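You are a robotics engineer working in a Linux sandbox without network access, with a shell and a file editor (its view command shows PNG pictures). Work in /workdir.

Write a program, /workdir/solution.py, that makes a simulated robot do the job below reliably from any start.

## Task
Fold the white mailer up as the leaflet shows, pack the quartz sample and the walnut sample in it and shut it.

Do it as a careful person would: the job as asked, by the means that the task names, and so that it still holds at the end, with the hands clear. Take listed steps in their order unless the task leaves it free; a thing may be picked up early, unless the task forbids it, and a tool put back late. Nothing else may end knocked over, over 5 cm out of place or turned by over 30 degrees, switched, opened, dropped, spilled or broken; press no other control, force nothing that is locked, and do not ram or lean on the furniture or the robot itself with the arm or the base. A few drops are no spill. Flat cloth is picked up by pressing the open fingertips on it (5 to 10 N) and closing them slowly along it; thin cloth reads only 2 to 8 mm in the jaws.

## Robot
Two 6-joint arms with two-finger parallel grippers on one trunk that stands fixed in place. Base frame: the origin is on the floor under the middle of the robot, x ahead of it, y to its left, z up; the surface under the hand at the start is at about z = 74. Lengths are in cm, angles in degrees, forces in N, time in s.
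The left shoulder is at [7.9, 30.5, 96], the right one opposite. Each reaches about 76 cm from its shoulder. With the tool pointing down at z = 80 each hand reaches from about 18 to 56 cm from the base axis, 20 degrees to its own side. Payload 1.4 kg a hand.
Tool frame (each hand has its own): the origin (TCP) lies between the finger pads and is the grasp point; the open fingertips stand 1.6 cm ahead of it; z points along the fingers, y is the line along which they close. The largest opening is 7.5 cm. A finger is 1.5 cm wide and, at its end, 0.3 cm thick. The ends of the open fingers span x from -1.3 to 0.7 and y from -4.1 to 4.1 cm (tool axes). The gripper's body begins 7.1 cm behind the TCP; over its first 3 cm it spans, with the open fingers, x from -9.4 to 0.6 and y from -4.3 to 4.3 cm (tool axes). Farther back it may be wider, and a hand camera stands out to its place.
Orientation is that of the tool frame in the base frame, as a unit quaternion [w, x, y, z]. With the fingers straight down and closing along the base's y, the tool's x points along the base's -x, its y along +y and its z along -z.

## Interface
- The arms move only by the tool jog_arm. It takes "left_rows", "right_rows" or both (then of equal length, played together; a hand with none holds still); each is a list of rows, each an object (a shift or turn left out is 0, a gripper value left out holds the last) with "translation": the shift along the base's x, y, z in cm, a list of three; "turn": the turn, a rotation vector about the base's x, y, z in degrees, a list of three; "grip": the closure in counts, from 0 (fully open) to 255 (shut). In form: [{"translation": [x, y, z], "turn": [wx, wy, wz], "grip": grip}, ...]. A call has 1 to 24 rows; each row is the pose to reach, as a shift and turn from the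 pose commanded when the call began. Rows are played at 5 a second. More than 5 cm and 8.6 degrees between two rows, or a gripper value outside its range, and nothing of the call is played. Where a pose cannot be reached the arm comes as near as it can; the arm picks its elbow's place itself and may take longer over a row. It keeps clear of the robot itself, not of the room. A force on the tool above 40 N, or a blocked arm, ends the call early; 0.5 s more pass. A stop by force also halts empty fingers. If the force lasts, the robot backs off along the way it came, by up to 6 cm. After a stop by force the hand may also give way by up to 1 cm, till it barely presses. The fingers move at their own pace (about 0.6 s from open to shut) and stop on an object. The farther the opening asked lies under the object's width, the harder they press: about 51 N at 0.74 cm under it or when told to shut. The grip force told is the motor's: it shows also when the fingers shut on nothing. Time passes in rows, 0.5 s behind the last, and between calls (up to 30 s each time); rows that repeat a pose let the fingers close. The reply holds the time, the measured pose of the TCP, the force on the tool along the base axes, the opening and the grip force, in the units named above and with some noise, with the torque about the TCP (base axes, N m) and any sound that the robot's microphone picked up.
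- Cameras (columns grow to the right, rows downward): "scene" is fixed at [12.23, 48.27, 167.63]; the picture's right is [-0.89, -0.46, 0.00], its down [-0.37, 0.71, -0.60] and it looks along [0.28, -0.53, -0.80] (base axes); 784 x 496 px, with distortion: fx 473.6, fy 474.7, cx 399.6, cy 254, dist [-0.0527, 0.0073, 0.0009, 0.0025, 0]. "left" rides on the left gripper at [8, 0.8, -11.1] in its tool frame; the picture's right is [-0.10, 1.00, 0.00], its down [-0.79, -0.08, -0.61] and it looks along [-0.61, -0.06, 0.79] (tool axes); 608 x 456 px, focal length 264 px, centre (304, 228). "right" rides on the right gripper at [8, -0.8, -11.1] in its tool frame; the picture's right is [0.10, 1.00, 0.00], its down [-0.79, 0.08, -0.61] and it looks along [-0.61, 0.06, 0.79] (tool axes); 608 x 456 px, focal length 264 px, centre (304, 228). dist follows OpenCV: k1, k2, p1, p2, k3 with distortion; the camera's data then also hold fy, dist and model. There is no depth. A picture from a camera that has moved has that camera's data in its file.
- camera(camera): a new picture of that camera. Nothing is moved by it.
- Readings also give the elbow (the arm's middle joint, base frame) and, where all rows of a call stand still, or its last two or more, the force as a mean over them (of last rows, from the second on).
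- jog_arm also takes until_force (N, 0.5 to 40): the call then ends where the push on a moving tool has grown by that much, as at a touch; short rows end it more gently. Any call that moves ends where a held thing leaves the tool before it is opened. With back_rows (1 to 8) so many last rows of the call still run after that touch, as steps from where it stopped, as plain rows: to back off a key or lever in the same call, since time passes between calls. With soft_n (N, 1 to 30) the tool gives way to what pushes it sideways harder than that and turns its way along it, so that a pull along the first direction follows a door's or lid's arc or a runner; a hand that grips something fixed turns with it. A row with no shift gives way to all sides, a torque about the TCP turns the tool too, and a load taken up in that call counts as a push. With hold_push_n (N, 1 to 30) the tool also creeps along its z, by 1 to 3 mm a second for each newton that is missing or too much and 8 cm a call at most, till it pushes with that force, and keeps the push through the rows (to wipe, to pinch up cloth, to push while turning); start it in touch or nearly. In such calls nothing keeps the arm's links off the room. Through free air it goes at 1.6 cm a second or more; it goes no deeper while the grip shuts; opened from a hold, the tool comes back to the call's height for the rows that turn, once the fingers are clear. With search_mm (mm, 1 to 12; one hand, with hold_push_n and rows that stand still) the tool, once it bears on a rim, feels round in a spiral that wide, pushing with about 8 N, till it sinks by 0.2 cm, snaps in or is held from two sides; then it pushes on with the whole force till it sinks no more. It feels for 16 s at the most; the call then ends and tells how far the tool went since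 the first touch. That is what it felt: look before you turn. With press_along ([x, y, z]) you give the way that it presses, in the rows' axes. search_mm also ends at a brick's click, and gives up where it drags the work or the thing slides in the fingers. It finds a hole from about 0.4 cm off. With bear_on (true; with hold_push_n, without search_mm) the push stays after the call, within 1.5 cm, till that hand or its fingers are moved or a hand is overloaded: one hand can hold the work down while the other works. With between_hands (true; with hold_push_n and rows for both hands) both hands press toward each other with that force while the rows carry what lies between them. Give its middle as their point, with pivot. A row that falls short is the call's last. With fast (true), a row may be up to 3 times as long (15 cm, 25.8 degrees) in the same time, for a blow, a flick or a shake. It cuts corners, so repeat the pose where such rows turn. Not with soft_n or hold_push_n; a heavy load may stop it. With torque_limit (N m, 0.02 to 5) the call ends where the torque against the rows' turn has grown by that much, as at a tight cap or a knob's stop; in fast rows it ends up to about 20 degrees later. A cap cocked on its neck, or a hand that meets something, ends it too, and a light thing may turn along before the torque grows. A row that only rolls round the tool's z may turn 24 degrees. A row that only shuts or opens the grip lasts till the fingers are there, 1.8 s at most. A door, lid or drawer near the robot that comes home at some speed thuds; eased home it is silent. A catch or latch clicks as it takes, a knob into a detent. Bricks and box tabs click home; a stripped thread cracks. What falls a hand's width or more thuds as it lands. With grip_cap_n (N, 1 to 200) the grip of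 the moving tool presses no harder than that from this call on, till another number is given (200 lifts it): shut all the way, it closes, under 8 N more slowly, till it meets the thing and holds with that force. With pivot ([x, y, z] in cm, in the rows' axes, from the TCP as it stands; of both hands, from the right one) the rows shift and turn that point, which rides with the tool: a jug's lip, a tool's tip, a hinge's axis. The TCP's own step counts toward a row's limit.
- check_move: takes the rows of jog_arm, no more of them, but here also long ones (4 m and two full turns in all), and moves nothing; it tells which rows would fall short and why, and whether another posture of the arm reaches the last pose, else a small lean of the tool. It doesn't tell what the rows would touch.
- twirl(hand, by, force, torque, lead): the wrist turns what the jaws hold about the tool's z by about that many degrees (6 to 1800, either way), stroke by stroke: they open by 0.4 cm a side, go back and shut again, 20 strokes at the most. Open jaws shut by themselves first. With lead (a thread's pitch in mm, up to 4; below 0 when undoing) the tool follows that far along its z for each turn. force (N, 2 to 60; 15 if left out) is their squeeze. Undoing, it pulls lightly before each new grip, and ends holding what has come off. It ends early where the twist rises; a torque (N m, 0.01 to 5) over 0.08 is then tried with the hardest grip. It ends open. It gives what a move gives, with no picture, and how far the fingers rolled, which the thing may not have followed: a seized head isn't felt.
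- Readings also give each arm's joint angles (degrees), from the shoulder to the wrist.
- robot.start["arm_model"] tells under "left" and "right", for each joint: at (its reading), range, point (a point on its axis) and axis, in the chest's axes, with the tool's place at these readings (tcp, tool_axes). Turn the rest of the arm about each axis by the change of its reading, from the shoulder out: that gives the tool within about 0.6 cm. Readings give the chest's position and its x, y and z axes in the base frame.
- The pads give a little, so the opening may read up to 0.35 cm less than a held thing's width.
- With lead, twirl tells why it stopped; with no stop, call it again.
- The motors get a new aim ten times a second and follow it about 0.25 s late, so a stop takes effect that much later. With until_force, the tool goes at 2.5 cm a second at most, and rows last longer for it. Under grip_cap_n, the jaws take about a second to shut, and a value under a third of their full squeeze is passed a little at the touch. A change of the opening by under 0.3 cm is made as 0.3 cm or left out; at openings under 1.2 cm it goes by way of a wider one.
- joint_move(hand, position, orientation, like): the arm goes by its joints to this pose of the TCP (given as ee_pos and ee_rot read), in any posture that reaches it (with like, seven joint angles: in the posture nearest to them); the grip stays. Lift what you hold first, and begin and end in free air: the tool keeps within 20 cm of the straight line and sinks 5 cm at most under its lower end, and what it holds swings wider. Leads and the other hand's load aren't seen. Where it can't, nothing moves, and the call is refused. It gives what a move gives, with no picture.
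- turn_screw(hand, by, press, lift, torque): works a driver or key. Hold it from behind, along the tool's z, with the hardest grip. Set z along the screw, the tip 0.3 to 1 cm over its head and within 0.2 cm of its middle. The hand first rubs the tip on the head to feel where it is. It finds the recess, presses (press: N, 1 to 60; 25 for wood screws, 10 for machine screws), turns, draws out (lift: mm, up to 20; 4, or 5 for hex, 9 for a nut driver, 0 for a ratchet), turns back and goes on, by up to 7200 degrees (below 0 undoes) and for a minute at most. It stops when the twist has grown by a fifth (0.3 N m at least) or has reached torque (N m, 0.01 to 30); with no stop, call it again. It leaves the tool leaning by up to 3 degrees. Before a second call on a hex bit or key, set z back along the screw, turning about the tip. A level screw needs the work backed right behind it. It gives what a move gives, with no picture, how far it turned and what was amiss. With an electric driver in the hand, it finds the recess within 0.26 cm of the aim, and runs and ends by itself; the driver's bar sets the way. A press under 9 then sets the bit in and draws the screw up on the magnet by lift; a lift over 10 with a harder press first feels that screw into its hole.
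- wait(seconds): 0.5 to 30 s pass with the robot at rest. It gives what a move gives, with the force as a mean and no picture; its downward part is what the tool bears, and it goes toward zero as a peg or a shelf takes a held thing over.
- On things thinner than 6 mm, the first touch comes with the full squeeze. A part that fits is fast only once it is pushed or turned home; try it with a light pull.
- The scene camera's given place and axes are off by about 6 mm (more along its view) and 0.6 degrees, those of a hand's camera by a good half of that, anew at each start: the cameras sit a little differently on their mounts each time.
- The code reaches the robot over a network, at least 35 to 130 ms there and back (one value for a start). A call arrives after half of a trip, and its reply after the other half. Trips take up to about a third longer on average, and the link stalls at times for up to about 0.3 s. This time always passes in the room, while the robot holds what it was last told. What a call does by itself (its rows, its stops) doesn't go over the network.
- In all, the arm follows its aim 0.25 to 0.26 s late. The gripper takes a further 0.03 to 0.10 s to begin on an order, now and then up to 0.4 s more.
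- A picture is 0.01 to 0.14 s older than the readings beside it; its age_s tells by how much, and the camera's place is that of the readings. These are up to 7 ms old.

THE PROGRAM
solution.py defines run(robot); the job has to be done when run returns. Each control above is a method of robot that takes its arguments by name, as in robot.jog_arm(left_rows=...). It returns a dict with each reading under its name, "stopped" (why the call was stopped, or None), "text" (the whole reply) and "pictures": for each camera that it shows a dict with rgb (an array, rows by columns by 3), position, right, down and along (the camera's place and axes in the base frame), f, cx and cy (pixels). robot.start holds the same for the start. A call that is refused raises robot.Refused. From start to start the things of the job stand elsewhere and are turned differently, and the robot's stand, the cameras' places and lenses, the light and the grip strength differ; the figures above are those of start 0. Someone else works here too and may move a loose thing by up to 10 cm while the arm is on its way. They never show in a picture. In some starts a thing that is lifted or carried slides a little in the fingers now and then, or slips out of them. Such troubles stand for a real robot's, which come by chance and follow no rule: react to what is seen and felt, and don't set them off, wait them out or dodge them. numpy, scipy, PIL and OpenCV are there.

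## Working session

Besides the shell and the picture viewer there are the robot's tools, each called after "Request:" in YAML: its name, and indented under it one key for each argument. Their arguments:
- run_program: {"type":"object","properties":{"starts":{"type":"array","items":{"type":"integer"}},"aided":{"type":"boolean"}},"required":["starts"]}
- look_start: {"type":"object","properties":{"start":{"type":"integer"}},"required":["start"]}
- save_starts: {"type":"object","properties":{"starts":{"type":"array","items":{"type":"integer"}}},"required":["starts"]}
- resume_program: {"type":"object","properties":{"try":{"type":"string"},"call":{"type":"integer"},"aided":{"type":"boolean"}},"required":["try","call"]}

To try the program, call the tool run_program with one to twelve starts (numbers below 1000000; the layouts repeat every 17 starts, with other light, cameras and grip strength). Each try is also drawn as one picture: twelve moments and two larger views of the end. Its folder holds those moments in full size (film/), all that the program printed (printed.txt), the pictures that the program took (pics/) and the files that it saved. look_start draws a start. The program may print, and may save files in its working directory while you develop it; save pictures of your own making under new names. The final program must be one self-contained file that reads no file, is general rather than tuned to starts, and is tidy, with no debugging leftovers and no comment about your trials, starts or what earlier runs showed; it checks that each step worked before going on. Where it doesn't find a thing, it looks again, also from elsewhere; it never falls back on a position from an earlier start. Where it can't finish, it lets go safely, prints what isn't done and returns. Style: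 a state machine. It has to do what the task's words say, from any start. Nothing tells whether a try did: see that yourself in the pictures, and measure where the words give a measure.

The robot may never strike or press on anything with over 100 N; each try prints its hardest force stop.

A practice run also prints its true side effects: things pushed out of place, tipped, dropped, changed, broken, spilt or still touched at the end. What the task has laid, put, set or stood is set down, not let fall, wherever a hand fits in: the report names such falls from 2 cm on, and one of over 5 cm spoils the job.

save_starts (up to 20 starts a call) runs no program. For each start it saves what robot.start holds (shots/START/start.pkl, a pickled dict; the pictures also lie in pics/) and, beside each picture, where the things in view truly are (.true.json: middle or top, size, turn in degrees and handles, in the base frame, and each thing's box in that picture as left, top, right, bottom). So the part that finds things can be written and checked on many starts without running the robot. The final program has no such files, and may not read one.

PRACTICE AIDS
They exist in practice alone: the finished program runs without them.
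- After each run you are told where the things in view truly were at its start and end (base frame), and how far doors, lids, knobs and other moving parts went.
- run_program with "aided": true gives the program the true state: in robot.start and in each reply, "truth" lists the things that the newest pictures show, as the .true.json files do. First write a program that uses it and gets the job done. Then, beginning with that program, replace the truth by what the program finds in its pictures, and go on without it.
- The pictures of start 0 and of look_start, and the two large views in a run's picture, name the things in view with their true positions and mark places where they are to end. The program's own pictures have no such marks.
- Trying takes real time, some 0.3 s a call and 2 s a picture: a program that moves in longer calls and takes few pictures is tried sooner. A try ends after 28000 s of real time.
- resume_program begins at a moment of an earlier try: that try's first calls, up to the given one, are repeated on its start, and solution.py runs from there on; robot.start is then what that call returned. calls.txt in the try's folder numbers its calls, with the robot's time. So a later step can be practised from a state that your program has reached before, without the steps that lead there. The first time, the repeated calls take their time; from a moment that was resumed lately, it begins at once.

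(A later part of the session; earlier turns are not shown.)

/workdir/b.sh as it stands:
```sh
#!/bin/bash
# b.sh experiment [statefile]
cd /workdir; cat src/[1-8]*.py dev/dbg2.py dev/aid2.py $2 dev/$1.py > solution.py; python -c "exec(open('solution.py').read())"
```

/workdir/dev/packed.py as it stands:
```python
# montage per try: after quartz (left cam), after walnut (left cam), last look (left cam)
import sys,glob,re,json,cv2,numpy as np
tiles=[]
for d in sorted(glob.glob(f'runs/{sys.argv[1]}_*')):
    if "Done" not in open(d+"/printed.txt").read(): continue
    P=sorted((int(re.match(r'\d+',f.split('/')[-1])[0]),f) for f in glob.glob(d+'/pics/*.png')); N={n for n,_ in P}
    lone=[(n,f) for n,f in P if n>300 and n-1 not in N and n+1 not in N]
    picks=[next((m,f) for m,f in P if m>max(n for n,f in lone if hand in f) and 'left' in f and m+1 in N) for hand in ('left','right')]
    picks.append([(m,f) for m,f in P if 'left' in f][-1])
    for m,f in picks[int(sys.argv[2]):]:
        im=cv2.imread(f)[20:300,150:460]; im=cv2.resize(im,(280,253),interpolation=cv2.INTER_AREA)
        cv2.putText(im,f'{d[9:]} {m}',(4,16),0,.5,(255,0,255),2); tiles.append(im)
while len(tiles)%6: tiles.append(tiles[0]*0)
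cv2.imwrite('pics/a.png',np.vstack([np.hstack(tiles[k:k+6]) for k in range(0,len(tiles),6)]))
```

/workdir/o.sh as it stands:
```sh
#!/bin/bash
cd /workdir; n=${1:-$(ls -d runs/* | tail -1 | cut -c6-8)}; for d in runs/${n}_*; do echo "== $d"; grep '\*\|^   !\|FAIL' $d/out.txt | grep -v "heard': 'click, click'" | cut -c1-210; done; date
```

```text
truly, parts that move: white mailer lid turns from 90 (shut) to 0 (open) degrees: -0 at the start, -3.8 to 91.5 on the way, 91.5 at the end; white mailer right inner wall turns from 90 (shut) to 0 (open) degrees: -0 at the start, -0 to 109.2 on the way, 91.9 at the end; white mailer right wall top turns from 90 (shut) to 0 (open) degrees: -0 at the start, -0 to 99.4 on the way, 87.4 at the end; white mailer back wall turns from 90 (shut) to 0 (open) degrees: -0 at the start, -1.2 to 148.3 on the way, 90.9 at the end; white mailer right front ear turns from 90 (shut) to 0 (open) degrees: -0 at the start, -27.8 to 147.9 on the way, 89.5 at the end; white mailer right outer wall turns from 90 (shut) to 0 (open) degrees: -0 at the start, -9 to 90.4 on the way, 89.6 at the end; white mailer right lid wing turns from 90 (shut) to 0 (open) degrees: 0 at the start, 0 to 159.4 on the way, 93.9 at the end; white mailer right back ear turns from 90 (shut) to 0 (open) degrees: 0 at the start, -11.9 to 146.6 on the way, 89.5 at the end
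Done: the mailer is folded, packed and shut.

start 340008: the program ran to its end; ended at 1546 s after 727 calls; force stops 0; side effects: none; picture: runs/071_start340008/film.png
truly, at the start (base frame, cm): white mailer middle [45.5, -9.2, 74.1], turned -124.0 degrees; quartz sample middle [55.4, 28.0, 74.9], turned -78.0 degrees; white mailer inside top [45.8, -9.4, 74.3], turned -124.0 degrees; walnut sample middle [43.3, -39.7, 74.9], turned -2.0 degrees; white mailer right wall top middle [36.2, -22.8, 74.1], turned to 0.0 degrees (shut 90.0, open 0.0); white mailer right outer wall middle [38.2, -19.9, 74.1], turned to -0.0 degrees (shut 90.0, open 0.0); white mailer right inner wall middle [34.3, -25.7, 74.1], turned to 0.0 degrees (shut 90.0, open 0.0); white mailer right front ear middle [31.6, -14.3, 74.1], turned to -0.0 degrees (shut 90.0, open 0.0); white mailer right back ear middle [45.9, -24.0, 74.1], turned to 0.0 degrees (shut 90.0, open 0.0); white mailer front wall middle [38.2, -4.3, 74.1], turned to 0.0 degrees (shut 90.0, open 0.0); white mailer back wall middle [52.8, -14.1, 74.1], turned to -0.0 degrees (shut 90.0, open 0.0); white mailer right lid wing middle [53.8, -28.1, 74.1], turned to 0.0 degrees (shut 90.0, open 0.0); white mailer lid middle [59.9, -18.9, 74.1], turned to -0.0 degrees (shut 90.0, open 0.0); white mailer left front ear middle [45.0, 5.6, 74.1], turned to -0.0 degrees (shut 90.0, open 0.0); white mailer left outer wall middle [52.7, 1.6, 74.1], turned to -0.0 degrees (shut 90.0, open 0.0); white mailer left back ear middle [59.3, -4.1, 74.1], turned to 0.0 degrees (shut 90.0, open 0.0)
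truly, at the end (base frame, cm): white mailer front wall middle [37.5, 12.7, 77.3], turned to 89.5 degrees (shut 90.0, open 0.0); white mailer tuck flap middle [37.5, 12.4, 77.2], turned to 88.1 degrees (shut 90.0, open 0.0); white mailer right wall top middle [28.1, 6.8, 80.4], turned to 92.4 degrees (shut 90.0, open 0.0); white mailer right outer wall middle [27.7, 6.8, 77.3], turned to 89.6 degrees (shut 90.0, open 0.0); white mailer right inner wall middle [28.5, 6.8, 77.3], turned to 86.9 degrees (shut 90.0, open 0.0); white mailer lid middle [37.6, 6.9, 80.2], turned to 91.5 degrees (shut 90.0, open 0.0); white mailer left wall top middle [47.1, 7.2, 80.4], turned to 92.4 degrees (shut 90.0, open 0.0)
truly, parts that move: white mailer right wall top turns from 90 (shut) to 0 (open) degrees: 0 at the start, 0 to 98.9 on the way, 92.4 at the end; white mailer right outer wall turns from 90 (shut) to 0 (open) degrees: -0 at the start, -9.2 to 90.4 on the way, 89.6 at the end; white mailer right inner wall turns from 90 (shut) to 0 (open) degrees: 0 at the start, 0 to 109.2 on the way, 86.9 at the end; white mailer right front ear turns from 90 (shut) to 0 (open) degrees: -0 at the start, -23.6 to 149.8 on the way, 89.5 at the end; white mailer right back ear turns from 90 (shut) to 0 (open) degrees: 0 at the start, -30.5 to 144.5 on the way, 89.5 at the end; white mailer front wall turns from 90 (shut) to 0 (open) degrees: 0 at the start, 0 to 146.7 on the way, 89.5 at the end; white mailer back wall turns from 90 (shut) to 0 (open) degrees: -0 at the start, -1.3 to 148.8 on the way, 90.9 at the end; white mailer right lid wing turns from 90 (shut) to 0 (open) degrees: 0 at the start, 0 to 158.4 on the way, 93.2 at the end
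Setback while trying to find the things on the bench: the pictures of the blank do not agree.
Done: the mailer is folded, packed and shut.

start 340009: the program ran to its end; ended at 1359 s after 636 calls; force stops 0; side effects: none; picture: runs/071_start340009/film.png
truly, at the start (base frame, cm): white mailer middle [46.0, 2.8, 74.1], turned -70.0 degrees; quartz sample middle [51.6, 32.4, 74.9], turned -130.0 degrees; white mailer inside top [46.4, 2.9, 74.3], turned -70.0 degrees; walnut sample middle [49.1, -35.9, 74.9], turned 84.0 degrees; white mailer left front ear middle [33.8, 11.2, 74.1], turned to -0.0 degrees (shut 90.0, open 0.0); white mailer left outer wall middle [41.6, 15.0, 74.1], turned to -0.0 degrees (shut 90.0, open 0.0); white mailer right front ear middle [41.8, -11.4, 74.1], turned to -0.0 degrees (shut 90.0, open 0.0); white mailer left wall top middle [40.5, 18.3, 74.1], turned to 0.0 degrees (shut 90.0, open 0.0); white mailer front wall middle [37.7, -0.2, 74.1], turned to 0.0 degrees (shut 90.0, open 0.0); white mailer left inner wall middle [39.3, 21.5, 74.1], turned to 0.0 degrees (shut 90.0, open 0.0); white mailer left back ear middle [50.1, 17.0, 74.1], turned to 0.0 degrees (shut 90.0, open 0.0); white mailer right outer wall middle [50.3, -9.5, 74.1], turned to -0.0 degrees (shut 90.0, open 0.0); white mailer right wall top middle [51.5, -12.8, 74.1], turned to 0.0 degrees (shut 90.0, open 0.0); white mailer right inner wall middle [52.6, -16.0, 74.1], turned to 0.0 degrees (shut 90.0, open 0.0); white mailer back wall middle [54.3, 5.7, 74.1], turned to -0.0 degrees (shut 90.0, open 0.0); white mailer right back ear middle [58.2, -5.6, 74.1], turned to 0.0 degrees (shut 90.0, open 0.0)
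truly, at the end (base frame, cm): white mailer front wall middle [37.7, 12.9, 77.3], turned to 89.4 degrees (shut 90.0, open 0.0); white mailer tuck flap middle [37.7, 12.6, 77.2], turned to 88.1 degrees (shut 90.0, open 0.0); white mailer right wall top middle [28.2, 7.2, 80.4], turned to 92.0 degrees (shut 90.0, open 0.0); white mailer right lid wing middle [29.2, 7.1, 77.9], turned to 94.1 degrees (shut 90.0, open 0.0); white mailer right outer wall middle [27.9, 7.2, 77.3], turned to 89.6 degrees (shut 90.0, open 0.0); white mailer right inner wall middle [28.6, 7.2, 77.3], turned to 87.3 degrees (shut 90.0, open 0.0); white mailer lid middle [37.7, 7.2, 80.2], turned to 91.5 degrees (shut 90.0, open 0.0); white mailer left wall top middle [47.3, 7.3, 80.4], turned to 91.0 degrees (shut 90.0, open 0.0)
truly, parts that move: white mailer left front ear turns from 90 (shut) to 0 (open) degrees: -0 at the start, -23.9 to 147.8 on the way, 89.5 at the end; white mailer left outer wall turns from 90 (shut) to 0 (open) degrees: -0 at the start, -1.3 to 90.4 on the way, 89.6 at the end; white mailer right front ear turns from 90 (shut) to 0 (open) degrees: -0 at the start, -23.9 to 147.8 on the way, 89.5 at the end; white mailer left wall top turns from 90 (shut) to 0 (open) degrees: 0 at the start, 0 to 91.4 on the way, 91 at the end; white mailer front wall turns from 90 (shut) to 0 (open) degrees: 0 at the start, 0 to 146.8 on the way, 89.4 at the end; white mailer left inner wall turns from 90 (shut) to 0 (open) degrees: 0 at the start, 0 to 105.4 on the way, 88.4 at the end; white mailer left back ear turns from 90 (shut) to 0 (open) degrees: 0 at the start, -28 to 150.2 on the way, 89.5 at the end; white mailer right outer wall turns from 90 (shut) to 0 (open) degrees: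 -0 at the start, -8.7 to 90.4 on the way, 89.6 at the end
Setback while trying to move the samples aside: the jaws have missed a sample.
Done: the mailer is folded, packed and shut.

start 340012: the program ran to its end; ended at 1368 s after 632 calls; force stops 1, the hardest at 42 N; side effects: none; picture: runs/071_start340012/film.png
truly, at the start (base frame, cm): white mailer middle [38.3, -0.4, 74.1], turned -58.0 degrees; quartz sample middle [57.8, 34.8, 74.9], turned -142.0 degrees; white mailer inside top [38.6, -0.2, 74.3], turned -58.0 degrees; walnut sample middle [37.7, -33.0, 74.9], turned -42.0 degrees; white mailer left wall top middle [29.6, 13.6, 74.1], turned to 0.0 degrees (shut 90.0, open 0.0); white mailer left inner wall middle [27.8, 16.5, 74.1], turned to 0.0 degrees (shut 90.0, open 0.0); white mailer left outer wall middle [31.4, 10.6, 74.1], turned to -0.0 degrees (shut 90.0, open 0.0); white mailer left back ear middle [39.3, 14.4, 74.1], turned to 0.0 degrees (shut 90.0, open 0.0); white mailer front wall middle [30.9, -5.0, 74.1], turned to 0.0 degrees (shut 90.0, open 0.0); white mailer left front ear middle [24.6, 5.2, 74.1], turned to -0.0 degrees (shut 90.0, open 0.0); white mailer right front ear middle [37.3, -15.2, 74.1], turned to -0.0 degrees (shut 90.0, open 0.0); white mailer left lid wing middle [47.3, 18.2, 74.1], turned to 0.0 degrees (shut 90.0, open 0.0); white mailer back wall middle [45.8, 4.2, 74.1], turned to -0.0 degrees (shut 90.0, open 0.0); white mailer right outer wall middle [45.2, -11.4, 74.1], turned to -0.0 degrees (shut 90.0, open 0.0); white mailer right wall top middle [47.0, -14.4, 74.1], turned to 0.0 degrees (shut 90.0, open 0.0); white mailer lid middle [53.1, 8.8, 74.1], turned to -0.0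 degrees (shut 90.0, open 0.0)
truly, at the end (base frame, cm): white mailer front wall middle [37.7, 13.4, 77.3], turned to 89.4 degrees (shut 90.0, open 0.0); white mailer tuck flap middle [37.7, 13.1, 77.2], turned to 88.1 degrees (shut 90.0, open 0.0); white mailer right wall top middle [28.2, 7.7, 80.5], turned to 90.2 degrees (shut 90.0, open 0.0); white mailer right outer wall middle [27.9, 7.7, 77.3], turned to 89.6 degrees (shut 90.0, open 0.0); white mailer right inner wall middle [28.6, 7.7, 77.3], turned to 89.1 degrees (shut 90.0, open 0.0); white mailer lid middle [37.7, 7.7, 80.2], turned to 91.4 degrees (shut 90.0, open 0.0); white mailer left wall top middle [47.3, 7.8, 80.4], turned to 92.1 degrees (shut 90.0, open 0.0); white mailer left inner wall middle [46.9, 7.8, 77.3], turned to 87.2 degrees (shut 90.0, open 0.0); white mailer left outer wall middle [47.6, 7.8, 77.3], turned to 89.6 degrees (shut 90.0, open 0.0)
truly, parts that move: white mailer left wall top turns from 90 (shut) to 0 (open) degrees: 0 at the start, 0 to 92.4 on the way, 92.1 at the end; white mailer left inner wall turns from 90 (shut) to 0 (open) degrees: 0 at the start, 0 to 106.7 on the way, 87.2 at the end; white mailer left outer wall turns from 90 (shut) to 0 (open) degrees: -0 at the start, -0.9 to 90.4 on the way, 89.6 at the end; white mailer left back ear turns from 90 (shut) to 0 (open) degrees: 0 at the start, -40.1 to 149 on the way, 89.5 at the end; white mailer front wall turns from 90 (shut) to 0 (open) degrees: 0 at the start, 0 to 148 on the way, 89.4 at the end; white mailer left front ear turns from 90 (shut) to 0 (open) degrees: -0 at the start, -27.5 to 152.6 on the way, 89.5 at the end; white mailer right front ear turns from 90 (shut) to 0 (open) degrees: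 -0 at the start, -11.3 to 144.8 on the way, 89.5 at the end; white mailer left lid wing turns from 90 (shut) to 0 (open) degrees: 0 at the start, 0 to 156.9 on the way, 92.3 at the end
Setback while trying to crease the lid: a move was cut short.
Done: the mailer is folded, packed and shut.

start 340015: the program ran to its end; ended at 1348 s after 621 calls; force stops 0; side effects: none; picture: runs/071_start340015/film.png
truly, at the start (base frame, cm): white mailer middle [44.5, -3.3, 74.1], turned -92.0 degrees; quartz sample middle [50.2, 36.2, 74.9], turned -170.0 degrees; white mailer inside top [44.9, -3.3, 74.3], turned -92.0 degrees; walnut sample middle [46.2, -32.1, 74.9], turned -80.0 degrees; white mailer right front ear middle [35.3, -14.9, 74.1], turned to -0.0 degrees (shut 90.0, open 0.0); white mailer front wall middle [35.7, -2.9, 74.1], turned to 0.0 degrees (shut 90.0, open 0.0); white mailer left front ear middle [36.3, 9.1, 74.1], turned to -0.0 degrees (shut 90.0, open 0.0); white mailer right outer wall middle [43.9, -16.3, 74.1], turned to -0.0 degrees (shut 90.0, open 0.0); white mailer right wall top middle [43.8, -19.7, 74.1], turned to 0.0 degrees (shut 90.0, open 0.0); white mailer right inner wall middle [43.6, -23.2, 74.1], turned to 0.0 degrees (shut 90.0, open 0.0); white mailer left wall top middle [45.2, 13.2, 74.1], turned to 0.0 degrees (shut 90.0, open 0.0); white mailer left inner wall middle [45.3, 16.6, 74.1], turned to 0.0 degrees (shut 90.0, open 0.0); white mailer left outer wall middle [45.0, 9.7, 74.1], turned to -0.0 degrees (shut 90.0, open 0.0); white mailer right back ear middle [52.6, -15.6, 74.1], turned to 0.0 degrees (shut 90.0, open 0.0); white mailer back wall middle [53.3, -3.6, 74.1], turned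 to -0.0 degrees (shut 90.0, open 0.0); white mailer left back ear middle [53.6, 8.4, 74.1], turned to 0.0 degrees (shut 90.0, open 0.0)
truly, at the end (base frame, cm): white mailer front wall middle [37.9, 11.8, 77.3], turned to 89.5 degrees (shut 90.0, open 0.0); white mailer tuck flap middle [37.9, 11.5, 77.2], turned to 88.1 degrees (shut 90.0, open 0.0); white mailer right wall top middle [28.5, 6.0, 80.4], turned to 90.5 degrees (shut 90.0, open 0.0); white mailer right outer wall middle [28.2, 6.0, 77.3], turned to 89.6 degrees (shut 90.0, open 0.0); white mailer right inner wall middle [28.9, 6.0, 77.3], turned to 88.8 degrees (shut 90.0, open 0.0); white mailer lid middle [38.0, 6.1, 80.2], turned to 91.4 degrees (shut 90.0, open 0.0)
truly, parts that move: white mailer right front ear turns from 90 (shut) to 0 (open) degrees: -0 at the start, -27.5 to 146 on the way, 89.5 at the end; white mailer front wall turns from 90 (shut) to 0 (open) degrees: 0 at the start, 0 to 148 on the way, 89.5 at the end; white mailer left front ear turns from 90 (shut) to 0 (open) degrees: -0 at the start, -27.5 to 153.7 on the way, 89.5 at the end; white mailer right outer wall turns from 90 (shut) to 0 (open) degrees: -0 at the start, -8.8 to 90.4 on the way, 89.6 at the end; white mailer right wall top turns from 90 (shut) to 0 (open) degrees: 0 at the start, 0 to 99.4 on the way, 90.5 at the end; white mailer right inner wall turns from 90 (shut) to 0 (open) degrees: 0 at the start, 0 to 109.3 on the way, 88.8 at the end; white mailer left wall top turns from 90 (shut) to 0 (open) degrees: 0 at the start, -0.1 to 99.4 on the way, 91.1 at the end; white mailer left inner wall turns from 90 (shut) to 0 (open) degrees: 0 at the start, 0 to 107.2 on the way, 88.3 at the end
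Done: the mailer is folded, packed and shut.

start 340016: the program ran to its end; ended at 1475 s after 687 calls; force stops 0; side effects: none; picture: runs/071_start340016/film.png
truly, at the start (base frame, cm): white mailer middle [49.9, -3.8, 74.1], turned 6.0 degrees; quartz sample middle [33.2, 24.8, 74.9], turned -59.0 degrees; white mailer inside top [49.9, -3.4, 74.3], turned 6.0 degrees; walnut sample middle [42.0, -31.1, 74.9], turned 116.0 degrees; white mailer left front ear middle [39.0, -13.7, 74.1], turned to -0.0 degrees (shut 90.0, open 0.0); white mailer left wall top middle [33.5, -5.6, 74.1], turned to 0.0 degrees (shut 90.0, open 0.0); white mailer left inner wall middle [30.1, -6.0, 74.1], turned to 0.0 degrees (shut 90.0, open 0.0); white mailer left outer wall middle [37.0, -5.2, 74.1], turned to -0.0 degrees (shut 90.0, open 0.0); white mailer front wall middle [50.9, -12.5, 74.1], turned to 0.0 degrees (shut 90.0, open 0.0); white mailer left back ear middle [37.0, 3.5, 74.1], turned to 0.0 degrees (shut 90.0, open 0.0); white mailer back wall middle [48.9, 5.0, 74.1], turned to -0.0 degrees (shut 90.0, open 0.0); white mailer right front ear middle [62.8, -11.0, 74.1], turned to -0.0 degrees (shut 90.0, open 0.0); white mailer tuck flap middle [47.1, 21.8, 74.1], turned to -0.0 degrees (shut 90.0, open 0.0); white mailer left lid wing middle [37.0, 12.4, 74.1], turned to 0.0 degrees (shut 90.0, open 0.0); white mailer right outer wall middle [62.8, -2.3, 74.1], turned to -0.0 degrees (shut 90.0, open 0.0); white mailer lid middle [48.0, 13.6, 74.1], turned to -0.0 degrees (shut 90.0, open 0.0)
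truly, at the end (base frame, cm): white mailer front wall middle [37.9, 12.1, 77.3], turned to 89.5 degrees (shut 90.0, open 0.0); white mailer tuck flap middle [37.9, 11.8, 77.2], turned to 88.1 degrees (shut 90.0, open 0.0); white mailer right wall top middle [28.3, 6.5, 80.4], turned to 92.2 degrees (shut 90.0, open 0.0); white mailer right outer wall middle [28.0, 6.5, 77.3], turned to 89.6 degrees (shut 90.0, open 0.0); white mailer right inner wall middle [28.7, 6.5, 77.3], turned to 87.2 degrees (shut 90.0, open 0.0); white mailer lid middle [37.8, 6.4, 80.2], turned to 91.5 degrees (shut 90.0, open 0.0)
truly, parts that move: white mailer left front ear turns from 90 (shut) to 0 (open) degrees: -0 at the start, -27.8 to 148.9 on the way, 89.5 at the end; white mailer left wall top turns from 90 (shut) to 0 (open) degrees: 0 at the start, 0 to 87.6 on the way, 87.6 at the end; white mailer left inner wall turns from 90 (shut) to 0 (open) degrees: 0 at the start, 0 to 107.2 on the way, 91.8 at the end; white mailer left outer wall turns from 90 (shut) to 0 (open) degrees: -0 at the start, -0.9 to 90.4 on the way, 89.6 at the end; white mailer front wall turns from 90 (shut) to 0 (open) degrees: 0 at the start, 0 to 148.5 on the way, 89.5 at the end; white mailer left back ear turns from 90 (shut) to 0 (open) degrees: 0 at the start, -26.6 to 153.1 on the way, 89.5 at the end; white mailer back wall turns from 90 (shut) to 0 (open) degrees: -0 at the start, -0.9 to 147.5 on the way, 90.9 at the end; white mailer right front ear turns from 90 (shut) to 0 (open) degrees: -0 at the start, -27.8 to 148.7 on the way, 89.5 at the end
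Done: the mailer is folded, packed and shut.
```

```bash
cd /workdir; python dev/packed.py 071 1; cp pics/a.png pics/packed071.png
```

```text
(no output)
```

View /workdir/pics/packed071.png

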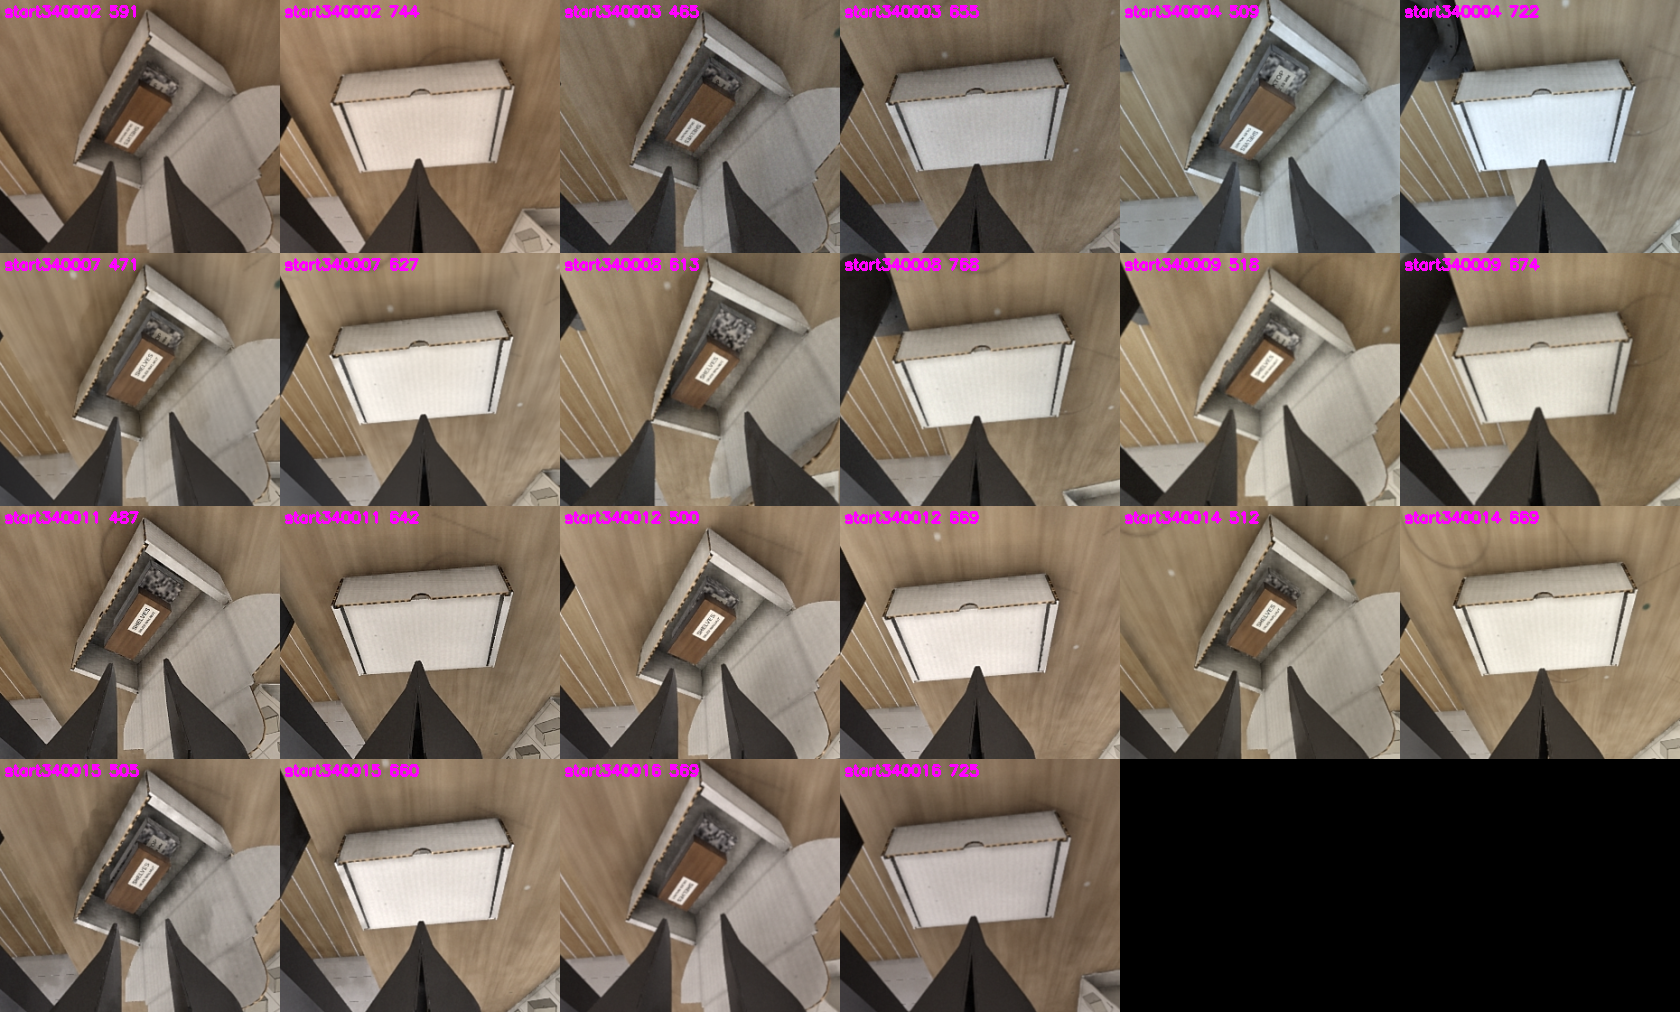

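```bash
cd /workdir; sed -n 125,150p runs/071_start340001/calls.txt | tr '\n' ';'; printf "MAXSB=2\nUNTIL='start_back'\n" > /tmp/s.txt; ./b.sh c18 /tmp/s.txt
```

```text
125 262.8 s jog_arm;126 264.9 s jog_arm;127 265.0 s camera;128 265.1 s camera;129 265.2 s camera;130 270.9 s jog_arm;131 273.8 s jog_arm;132 275.4 s jog_arm;133 276.9 s jog_arm;134 278.7 s jog_arm;135 280.3 s jog_arm;136 284.1 s jog_arm;137 286.3 s jog_arm;138 286.4 s camera;139 286.4 s camera;140 286.5 s camera;141 292.3 s jog_arm;142 293.0 s jog_arm;143 294.6 s jog_arm;144 295.4 s jog_arm;145 296.2 s jog_arm;146 300.7 s jog_arm;147 302.2 s jog_arm;148 302.3 s camera;149 302.4 s camera;150 302.5 s camera;
```

Request:
run_program:
  starts: [340001,340002,340008]
  aided: true

```text
start 340001: the program ran to its end; ended at 342 s after 185 calls; force stops 0; side effects: sample mailer front is still touched; picture: runs/072_start340001/film.png
truly, at the start (base frame, cm): white mailer middle [41.5, -7.7, 74.1], turned -74.0 degrees; quartz sample middle [37.2, 21.2, 74.9], turned 24.0 degrees; white mailer inside top [41.9, -7.6, 74.3], turned -74.0 degrees; walnut sample middle [33.5, -48.5, 74.9], turned -23.0 degrees; white mailer left front ear middle [29.9, 1.5, 74.1], turned to -0.0 degrees (shut 90.0, open 0.0); white mailer left outer wall middle [38.0, 4.8, 74.1], turned to -0.0 degrees (shut 90.0, open 0.0); white mailer left wall top middle [37.1, 8.2, 74.1], turned to 0.0 degrees (shut 90.0, open 0.0); white mailer front wall middle [33.1, -10.1, 74.1], turned to 0.0 degrees (shut 90.0, open 0.0); white mailer left inner wall middle [36.2, 11.5, 74.1], turned to 0.0 degrees (shut 90.0, open 0.0); white mailer right front ear middle [36.4, -21.6, 74.1], turned to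 -0.0 degrees (shut 90.0, open 0.0); white mailer left back ear middle [46.6, 6.2, 74.1], turned to 0.0 degrees (shut 90.0, open 0.0); white mailer right outer wall middle [45.0, -20.2, 74.1], turned to -0.0 degrees (shut 90.0, open 0.0); white mailer back wall middle [50.0, -5.3, 74.1], turned to -0.0 degrees (shut 90.0, open 0.0); white mailer right wall top middle [45.9, -23.6, 74.1], turned to 0.0 degrees (shut 90.0, open 0.0); white mailer right inner wall middle [46.9, -26.9, 74.1], turned to 0.0 degrees (shut 90.0, open 0.0); white mailer left lid wing middle [55.4, 7.6, 74.1], turned to 0.0 degrees (shut 90.0, open 0.0)
truly, at the end (base frame, cm): white mailer middle [30.7, 16.8, 75.0], turned -176.0 degrees; quartz sample middle [45.3, 49.9, 74.9], turned 0.0 degrees; white mailer inside top [30.7, 16.4, 75.1], turned -176.0 degrees; walnut sample middle [33.5, -48.5, 74.9], turned -23.0 degrees; white mailer front wall middle [30.1, 25.2, 76.9], turned to 17.9 degrees (shut 90.0, open 0.0); white mailer left front ear middle [42.1, 26.0, 76.9], turned to 0.1 degrees (shut 90.0, open 0.0); white mailer right front ear middle [18.2, 24.3, 76.9], turned to 0.0 degrees (shut 90.0, open 0.0); white mailer left outer wall middle [43.7, 17.7, 74.9], turned to -0.6 degrees (shut 90.0, open 0.0); white mailer right outer wall middle [17.7, 15.9, 75.0], turned to 0.8 degrees (shut 90.0, open 0.0); white mailer left wall top middle [47.2, 17.9, 74.9], turned to 0.2 degrees (shut 90.0, open 0.0); white mailer back wall middle [31.3, 8.0, 74.2], turned to 5.2 degrees (shut 90.0, open 0.0); white mailer right wall top middle [14.3, 15.6, 75.0], turned to 0.1 degrees (shut 90.0, open 0.0); white mailer lid middle [31.9, -0.6, 74.1], turned to 1.4 degrees (shut 90.0, open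 0.0); white mailer left inner wall middle [50.6, 18.2, 74.9], turned to 0.0 degrees (shut 90.0, open 0.0); white mailer left back ear middle [43.3, 9.0, 74.2], turned to 0.1 degrees (shut 90.0, open 0.0); white mailer right back ear middle [19.4, 7.3, 74.3], turned to 1.3 degrees (shut 90.0, open 0.0)
truly, parts that move: white mailer left front ear turns from 90 (shut) to 0 (open) degrees: -0 at the start, -0 to 0.1 on the way, 0.1 at the end; white mailer left outer wall turns from 90 (shut) to 0 (open) degrees: -0 at the start, -0.6 to -0 on the way, -0.6 at the end; white mailer left wall top turns from 90 (shut) to 0 (open) degrees: 0 at the start, 0 to 0.2 on the way, 0.2 at the end; white mailer front wall turns from 90 (shut) to 0 (open) degrees: 0 at the start, 0 to 20.4 on the way, 17.9 at the end; white mailer left inner wall turns from 90 (shut) to 0 (open) degrees: 0 at the start, 0 to 0 on the way, 0 at the end; white mailer right front ear turns from 90 (shut) to 0 (open) degrees: -0 at the start, -0 to -0 on the way, 0 at the end; white mailer left back ear turns from 90 (shut) to 0 (open) degrees: 0 at the start, -0.1 to 0.1 on the way, 0.1 at the end; white mailer right outer wall turns from 90 (shut) to 0 (open) degrees: -0 at the start, -8.4 to 2 on the way, 0.8 at the end
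Setback while trying to take hold of the front wall: a move was cut short.

start 340002: the program ran to its end; ended at 347 s after 184 calls; force stops 1, the hardest at 44 N; side effects: sample mailer right side is still touched; picture: runs/072_start340002/film.png
truly, at the start (base frame, cm): white mailer middle [53.5, 13.6, 74.1], turned 126.0 degrees; quartz sample middle [28.4, 30.8, 74.9], turned 176.0 degrees; white mailer inside top [53.2, 13.4, 74.3], turned 126.0 degrees; walnut sample middle [45.6, -16.4, 74.9], turned 115.0 degrees; white mailer right back ear middle [39.5, 18.1, 74.1], turned to 0.0 degrees (shut 90.0, open 0.0); white mailer right lid wing middle [32.9, 12.1, 74.1], turned to 0.0 degrees (shut 90.0, open 0.0); white mailer right inner wall middle [41.7, 29.6, 74.1], turned to 0.0 degrees (shut 90.0, open 0.0); white mailer right wall top middle [43.8, 26.9, 74.1], turned to 0.0 degrees (shut 90.0, open 0.0); white mailer right outer wall middle [45.8, 24.1, 74.1], turned to -0.0 degrees (shut 90.0, open 0.0); white mailer back wall middle [46.4, 8.4, 74.1], turned to -0.0 degrees (shut 90.0, open 0.0); white mailer lid middle [39.5, 3.2, 74.1], turned to -0.0 degrees (shut 90.0, open 0.0); white mailer right front ear middle [53.4, 28.4, 74.1], turned to -0.0 degrees (shut 90.0, open 0.0); white mailer tuck flap middle [32.8, -1.7, 74.1], turned to -0.0 degrees (shut 90.0, open 0.0); white mailer front wall middle [60.6, 18.8, 74.1], turned to 0.0 degrees (shut 90.0, open 0.0); mailer leaflet middle [68.8, -43.4, 87.3], turned -91.0 degrees; white mailer left lid wing middle [46.0, -5.7, 74.1], turned to 0.0 degrees (shut 90.0, open 0.0)
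truly, at the end (base frame, cm): white mailer middle [30.2, 18.5, 78.2], turned 177.0 degrees; quartz sample middle [46.1, 49.5, 74.9], turned -179.0 degrees; white mailer inside top [30.1, 18.1, 78.3], turned 177.0 degrees; walnut sample middle [29.2, -49.8, 74.9], turned -179.0 degrees; white mailer right outer wall middle [18.0, 19.0, 73.9], turned to -8.2 degrees (shut 90.0, open 0.0); white mailer right wall top middle [14.8, 19.2, 72.4], turned to 0.1 degrees (shut 90.0, open 0.0); white mailer front wall middle [30.5, 27.2, 78.3], turned to 0.0 degrees (shut 90.0, open 0.0); white mailer right back ear middle [18.4, 10.3, 74.5], turned to 0.1 degrees (shut 90.0, open 0.0); white mailer right inner wall middle [11.7, 19.3, 71.0], turned to 0.0 degrees (shut 90.0, open 0.0); white mailer right front ear middle [19.1, 27.6, 74.8], turned to 0.1 degrees (shut 90.0, open 0.0); white mailer back wall middle [29.9, 9.6, 78.0], turned to -0.3 degrees (shut 90.0, open 0.0); white mailer right lid wing middle [19.0, 1.5, 74.5], turned to 0.1 degrees (shut 90.0, open 0.0); white mailer left front ear middle [42.0, 26.6, 81.9], turned to 0.1 degrees (shut 90.0, open 0.0); white mailer lid middle [29.5, 1.0, 77.8], turned to 0.0 degrees (shut 90.0, open 0.0); white mailer left outer wall middle [42.6, 17.9, 82.0], turned to 0.0 degrees (shut 90.0, open 0.0); white mailer left wall top middle [45.9, 17.8, 83.1], turned to -0.0 degrees (shut 90.0, open 0.0)
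truly, parts that move: white mailer right back ear turns from 90 (shut) to 0 (open) degrees: 0 at the start, 0 to 0.1 on the way, 0.1 at the end; white mailer right lid wing turns from 90 (shut) to 0 (open) degrees: 0 at the start, 0 to 0.1 on the way, 0.1 at the end; white mailer right inner wall turns from 90 (shut) to 0 (open) degrees: 0 at the start, 0 to 0 on the way, 0 at the end; white mailer right wall top turns from 90 (shut) to 0 (open) degrees: 0 at the start, 0 to 0.2 on the way, 0.1 at the end; white mailer right outer wall turns from 90 (shut) to 0 (open) degrees: -0 at the start, -8.2 to -0 on the way, -8.2 at the end; white mailer back wall turns from 90 (shut) to 0 (open) degrees: -0 at the start, -0.3 to -0 on the way, -0.3 at the end; white mailer lid turns from 90 (shut) to 0 (open) degrees: -0 at the start, -0 to -0 on the way, 0 at the end; white mailer right front ear turns from 90 (shut) to 0 (open) degrees: -0 at the start, -0 to 0.1 on the way, 0.1 at the end
Setback while trying to slide the blank to the edge: a move was cut short.
Setback while trying to take hold of the front wall: a move was cut short.

start 340008: the program ran to its end; ended at 275 s after 149 calls; force stops 0; side effects: sample mailer front is still touched; picture: runs/072_start340008/film.png
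truly, at the start (base frame, cm): white mailer middle [45.5, -9.2, 74.1], turned -124.0 degrees; quartz sample middle [55.4, 28.0, 74.9], turned -78.0 degrees; white mailer inside top [45.8, -9.4, 74.3], turned -124.0 degrees; walnut sample middle [43.3, -39.7, 74.9], turned -2.0 degrees; white mailer right wall top middle [36.2, -22.8, 74.1], turned to 0.0 degrees (shut 90.0, open 0.0); white mailer right outer wall middle [38.2, -19.9, 74.1], turned to -0.0 degrees (shut 90.0, open 0.0); white mailer right inner wall middle [34.3, -25.7, 74.1], turned to 0.0 degrees (shut 90.0, open 0.0); white mailer right front ear middle [31.6, -14.3, 74.1], turned to -0.0 degrees (shut 90.0, open 0.0); white mailer right back ear middle [45.9, -24.0, 74.1], turned to 0.0 degrees (shut 90.0, open 0.0); white mailer front wall middle [38.2, -4.3, 74.1], turned to 0.0 degrees (shut 90.0, open 0.0); white mailer back wall middle [52.8, -14.1, 74.1], turned to -0.0 degrees (shut 90.0, open 0.0); white mailer right lid wing middle [53.8, -28.1, 74.1], turned to 0.0 degrees (shut 90.0, open 0.0); white mailer lid middle [59.9, -18.9, 74.1], turned to -0.0 degrees (shut 90.0, open 0.0); white mailer left front ear middle [45.0, 5.6, 74.1], turned to -0.0 degrees (shut 90.0, open 0.0); white mailer left outer wall middle [52.7, 1.6, 74.1], turned to -0.0 degrees (shut 90.0, open 0.0); white mailer left back ear middle [59.3, -4.1, 74.1], turned to 0.0 degrees (shut 90.0, open 0.0)
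truly, at the end (base frame, cm): white mailer middle [39.8, 11.6, 74.8], turned -179.0 degrees; quartz sample middle [37.9, 49.8, 74.9], turned 2.0 degrees; white mailer inside top [39.8, 11.2, 74.9], turned -179.0 degrees; walnut sample middle [37.3, -50.0, 74.9], turned -1.0 degrees; white mailer front wall middle [39.7, 20.1, 76.5], turned to 17.5 degrees (shut 90.0, open 0.0); white mailer left front ear middle [51.7, 20.2, 76.5], turned to 0.1 degrees (shut 90.0, open 0.0); white mailer right front ear middle [27.7, 19.8, 76.5], turned to 0.0 degrees (shut 90.0, open 0.0); white mailer left outer wall middle [52.8, 11.8, 74.7], turned to -0.4 degrees (shut 90.0, open 0.0); white mailer right outer wall middle [26.8, 11.4, 74.8], turned to 0.6 degrees (shut 90.0, open 0.0); white mailer left wall top middle [56.3, 11.9, 74.7], turned to 0.1 degrees (shut 90.0, open 0.0); white mailer back wall middle [40.0, 2.8, 74.2], turned to 4.9 degrees (shut 90.0, open 0.0); white mailer right back ear middle [28.0, 2.7, 74.2], turned to 1.3 degrees (shut 90.0, open 0.0); white mailer right wall top middle [23.4, 11.3, 74.8], turned to -0.0 degrees (shut 90.0, open 0.0); white mailer lid middle [40.2, -5.8, 74.2], turned to 0.7 degrees (shut 90.0, open 0.0); white mailer left inner wall middle [59.8, 12.0, 74.7], turned to 0.0 degrees (shut 90.0, open 0.0); white mailer right lid wing middle [29.1, -6.1, 74.2], turned to 1.4 degrees (shut 90.0, open 0.0)
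truly, parts that move: white mailer right wall top turns from 90 (shut) to 0 (open) degrees: 0 at the start, 0 to 0 on the way, -0 at the end; white mailer right outer wall turns from 90 (shut) to 0 (open) degrees: -0 at the start, -9.6 to 0.6 on the way, 0.6 at the end; white mailer right inner wall turns from 90 (shut) to 0 (open) degrees: 0 at the start, 0 to 0 on the way, 0 at the end; white mailer right front ear turns from 90 (shut) to 0 (open) degrees: -0 at the start, -0 to -0 on the way, 0 at the end; white mailer right back ear turns from 90 (shut) to 0 (open) degrees: 0 at the start, 0 to 1.3 on the way, 1.3 at the end; white mailer front wall turns from 90 (shut) to 0 (open) degrees: 0 at the start, 0 to 18.7 on the way, 17.5 at the end; white mailer back wall turns from 90 (shut) to 0 (open) degrees: -0 at the start, -1.2 to 4.9 on the way, 4.9 at the end; white mailer right lid wing turns from 90 (shut) to 0 (open) degrees: 0 at the start, 0 to 1.4 on the way, 1.4 at the end
```

```bash
cd /workdir; cp keep/final_v3.py solution.py; ./o.sh; grep -h '^   !' runs/072*/out.txt | cut -c1-600
```

```text
== runs/072_start340001
[0 t=0 w0.0] *explore: [41.5, -7.7, 74.1] y-74.0 t0 
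[66 t=127 w5.2] *candidate [33.5 -48.5] 156 0.91 edge 18.6: [41.5, -7.7, 74.1] y-74.0 t0 
[66 t=127 w5.2] *candidate [37.5 21] 24 0.77 edge 18.6: [41.5, -7.7, 74.1] y-74.0 t0 
[66 t=127 w5.2] *candidate [29.5 58.5] 92 0.35 edge 18.6: [41.5, -7.7, 74.1] y-74.0 t0 
[66 t=127 w5.2] *clear_samples: [41.5, -7.7, 74.1] y-74.0 t0 
*    taken q[37.1, 21.3] in[-29.1 3.8 0.8] t0 w[33.5, -48.5] in[37 -18.9 0.8] t0
*    down q[45.3, 49.9] in[-54.3 19.5 0.8] t0 w[33.5, -48.5] in[37 -18.9 0.8] t0
[78 t=155 w6.4] *drag_blank: [41.5, -7.7, 74.1] y-74.0 t0 
[142 t=286 w13.7] *take_front: [31.1, 17.0, 74.2] y-175.0 t0 
   ! 143  {'left hand out of reach, approached as far as the arm can': "row 17 (row 17: the arm would meet the robot's body; short by 0.4 cm and 2.0 degrees)"}
* ['take_front:1563', 'tip_blank:1541', 'go:1041', 'move:1045']
[143 t=292 w13.9] *SETBACK a move was cut short: [31.1, 17.0, 74.2] y-175.0 t0  | l s[0 0 0] F[-0 -2 1] o4.0 | r s[-0.1 0 0.2] F[1 -0 -2] o0.0
   ! 147  {'left hand out of reach, approached as far as the arm can': "row 1 (row 1: the arm would meet the robot's body; short by 1.0 cm and 0.0 degrees)"}
[152 t=301 w14.4] *drag_blank: [31.1, 17.0, 74.2] y-175.0 t0 
[157 t=309 w14.8] *take_front: [31.1, 17.0, 74.2] y-175.0 t0 
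[161 t=321 w15.2] *lever 3.1 24: [31.1, 17.0, 74.2] y-175.0 t0 
[182 t=340 w16.7] *start_back: [30.7, 16.8, 75.0] y-176.0 t7 front=18 back=5
FAIL RuntimeError('until') ['run:2131', 't:2237']
== runs/072_start340002
[0 t=0 w0.0] *explore: [53.5, 13.6, 74.1] y126.0 t0 
[66 t=118 w5.0] *candidate [28 31] 0 0.70 edge 18.4: [53.5, 13.6, 74.1] y126.0 t0 
[66 t=118 w5.0] *candidate [46 -17] 112 0.81 edge 18.4: [53.5, 13.6, 74.1] y126.0 t0 
[66 t=118 w5.0] *clear_samples: [53.5, 13.6, 74.1] y126.0 t0 
*    taken q[28.5, 30.5] in[28.4 10.3 0.8] t0 w[45.6, -16.4] in[-19.6 24 0.8] t0
*    down q[46.1, 49.5] in[33.4 -15.1 0.8] t0 w[45.6, -16.4] in[-19.6 24 0.8] t0
*    taken q[46.1, 49.5] in[33.4 -15.1 0.8] t0 w[45.7, -16.2] in[-19.5 23.8 0.8] t0
*    down q[46.1, 49.5] in[33.4 -15.1 0.8] t0 w[29.2, -49.8] in[-37 56.9 0.8] t0
[82 t=157 w6.9] *drag_blank: [53.5, 13.6, 74.1] y126.0 t0 
   ! 103  {'left hand out of reach, approached as far as the arm can': "row 6 (row 6: the arm would meet the robot's body; short by 0.3 cm and 0.0 degrees)"}
   ! 126  {'left hand out of reach, approached as far as the arm can': "row 3 (row 3: the arm would meet the robot's body; short by 0.5 cm and 0.0 degrees)"}
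   ! 136 stopped in row 5 (left hand): the force on the tool passed its limit at 44 N (the readings {}
   ! 149  {'left hand out of reach, approached as far as the arm can': "row 1 (row 1: the arm would meet the robot's body; short by 0.4 cm and 0.0 degrees)"}
   ! 150  {'left hand out of reach, approached as far as the arm can': "row 2 (row 2: the arm would meet the robot's body; short by 0.3 cm and 0.0 degrees)"}
* ['drag_blank:1467', 'stroke:1506', 'move:1045']
[150 t=304 w15.0] *SETBACK a move was cut short: [31.3, 18.4, 74.1] y177.0 t0  | l s[0 0 0] F[5 -1 8] o0.0 | r s[0 0 0] F[-0 -0 -1] o0.0
[159 t=316 w15.7] *drag_blank: [31.0, 18.4, 74.2] y178.0 t0 
[164 t=324 w16.0] *take_front: [31.0, 18.4, 74.2] y178.0 t0 
[167 t=334 w16.3] *lever 3.2 24: [31.0, 18.4, 74.2] y178.0 t0 
   ! 181  {'left hand out of reach, approached as far as the arm can': "row 4 (row 4: the arm would meet the robot's body; short by 0.7 cm and 0.0 degrees)"}
* ['take_front:1567', 'move:1045']
[181 t=346 w17.1] *SETBACK a move was cut short: [30.2, 18.5, 78.2] y177.0 t17 o+=-8 | l s[0 0 0] F[1 2 -2] o4.0 | r s[-0.8 -0.7 -0.7] F[-1 -0 4] o0.0
FAIL RuntimeError('stop') ['run:2136', 't:2242']
== runs/072_start340008
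[0 t=0 w0.0] *explore: [45.5, -9.2, 74.1] y-124.0 t0 
[67 t=128 w5.3] *candidate [43 -40] 0 0.90 edge 28.2: [45.5, -9.2, 74.1] y-124.0 t0 
[67 t=128 w5.3] *candidate [55 28] 100 0.85 edge 28.2: [45.5, -9.2, 74.1] y-124.0 t0 
[67 t=128 w5.3] *clear_samples: [45.5, -9.2, 74.1] y-124.0 t0 
*    taken q[55.4, 28.0] in[-36.4 -12.6 0.8] t0 w[43.3, -39.7] in[26.5 15.2 0.8] t0
*    down q[37.9, 49.8] in[-44.7 -39.3 0.8] t0 w[43.3, -39.7] in[26.5 15.2 0.8] t0
*    taken q[37.9, 49.8] in[-44.7 -39.3 0.8] t0 w[43.3, -39.9] in[26.7 15.3 0.8] t0
*    down q[37.9, 49.8] in[-44.7 -39.3 0.8] t0 w[37.3, -50.0] in[38.4 16 0.8] t0
[84 t=166 w7.0] *drag_blank: [45.5, -9.2, 74.1] y-124.0 t0 
[125 t=245 w11.6] *take_front: [40.0, 11.9, 74.2] y-177.0 t0 
[129 t=256 w12.0] *lever 3.5 24: [40.0, 11.9, 74.2] y-177.0 t0 
[146 t=272 w13.3] *start_back: [39.8, 11.6, 74.8] y-179.0 t6 front=18 back=5
FAIL RuntimeError('until') ['run:2131', 't:2237']
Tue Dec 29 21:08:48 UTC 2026
   ! 143  {'left hand out of reach, approached as far as the arm can': "row 17 (row 17: the arm would meet the robot's body; short by 0.4 cm and 2.0 degrees)"}
   ! 147  {'left hand out of reach, approached as far as the arm can': "row 1 (row 1: the arm would meet the robot's body; short by 1.0 cm and 0.0 degrees)"}
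   ! 103  {'left hand out of reach, approached as far as the arm can': "row 6 (row 6: the arm would meet the robot's body; short by 0.3 cm and 0.0 degrees)"}
   ! 126  {'left hand out of reach, approached as far as the arm can': "row 3 (row 3: the arm would meet the robot's body; short by 0.5 cm and 0.0 degrees)"}
   ! 136 stopped in row 5 (left hand): the force on the tool passed its limit at 44 N (the readings {}
   ! 149  {'left hand out of reach, approached as far as the arm can': "row 1 (row 1: the arm would meet the robot's body; short by 0.4 cm and 0.0 degrees)"}
   ! 150  {'left hand out of reach, approached as far as the arm can': "row 2 (row 2: the arm would meet the robot's body; short by 0.3 cm and 0.0 degrees)"}
   ! 181  {'left hand out of reach, approached as far as the arm can': "row 4 (row 4: the arm would meet the robot's body; short by 0.7 cm and 0.0 degrees)"}
```

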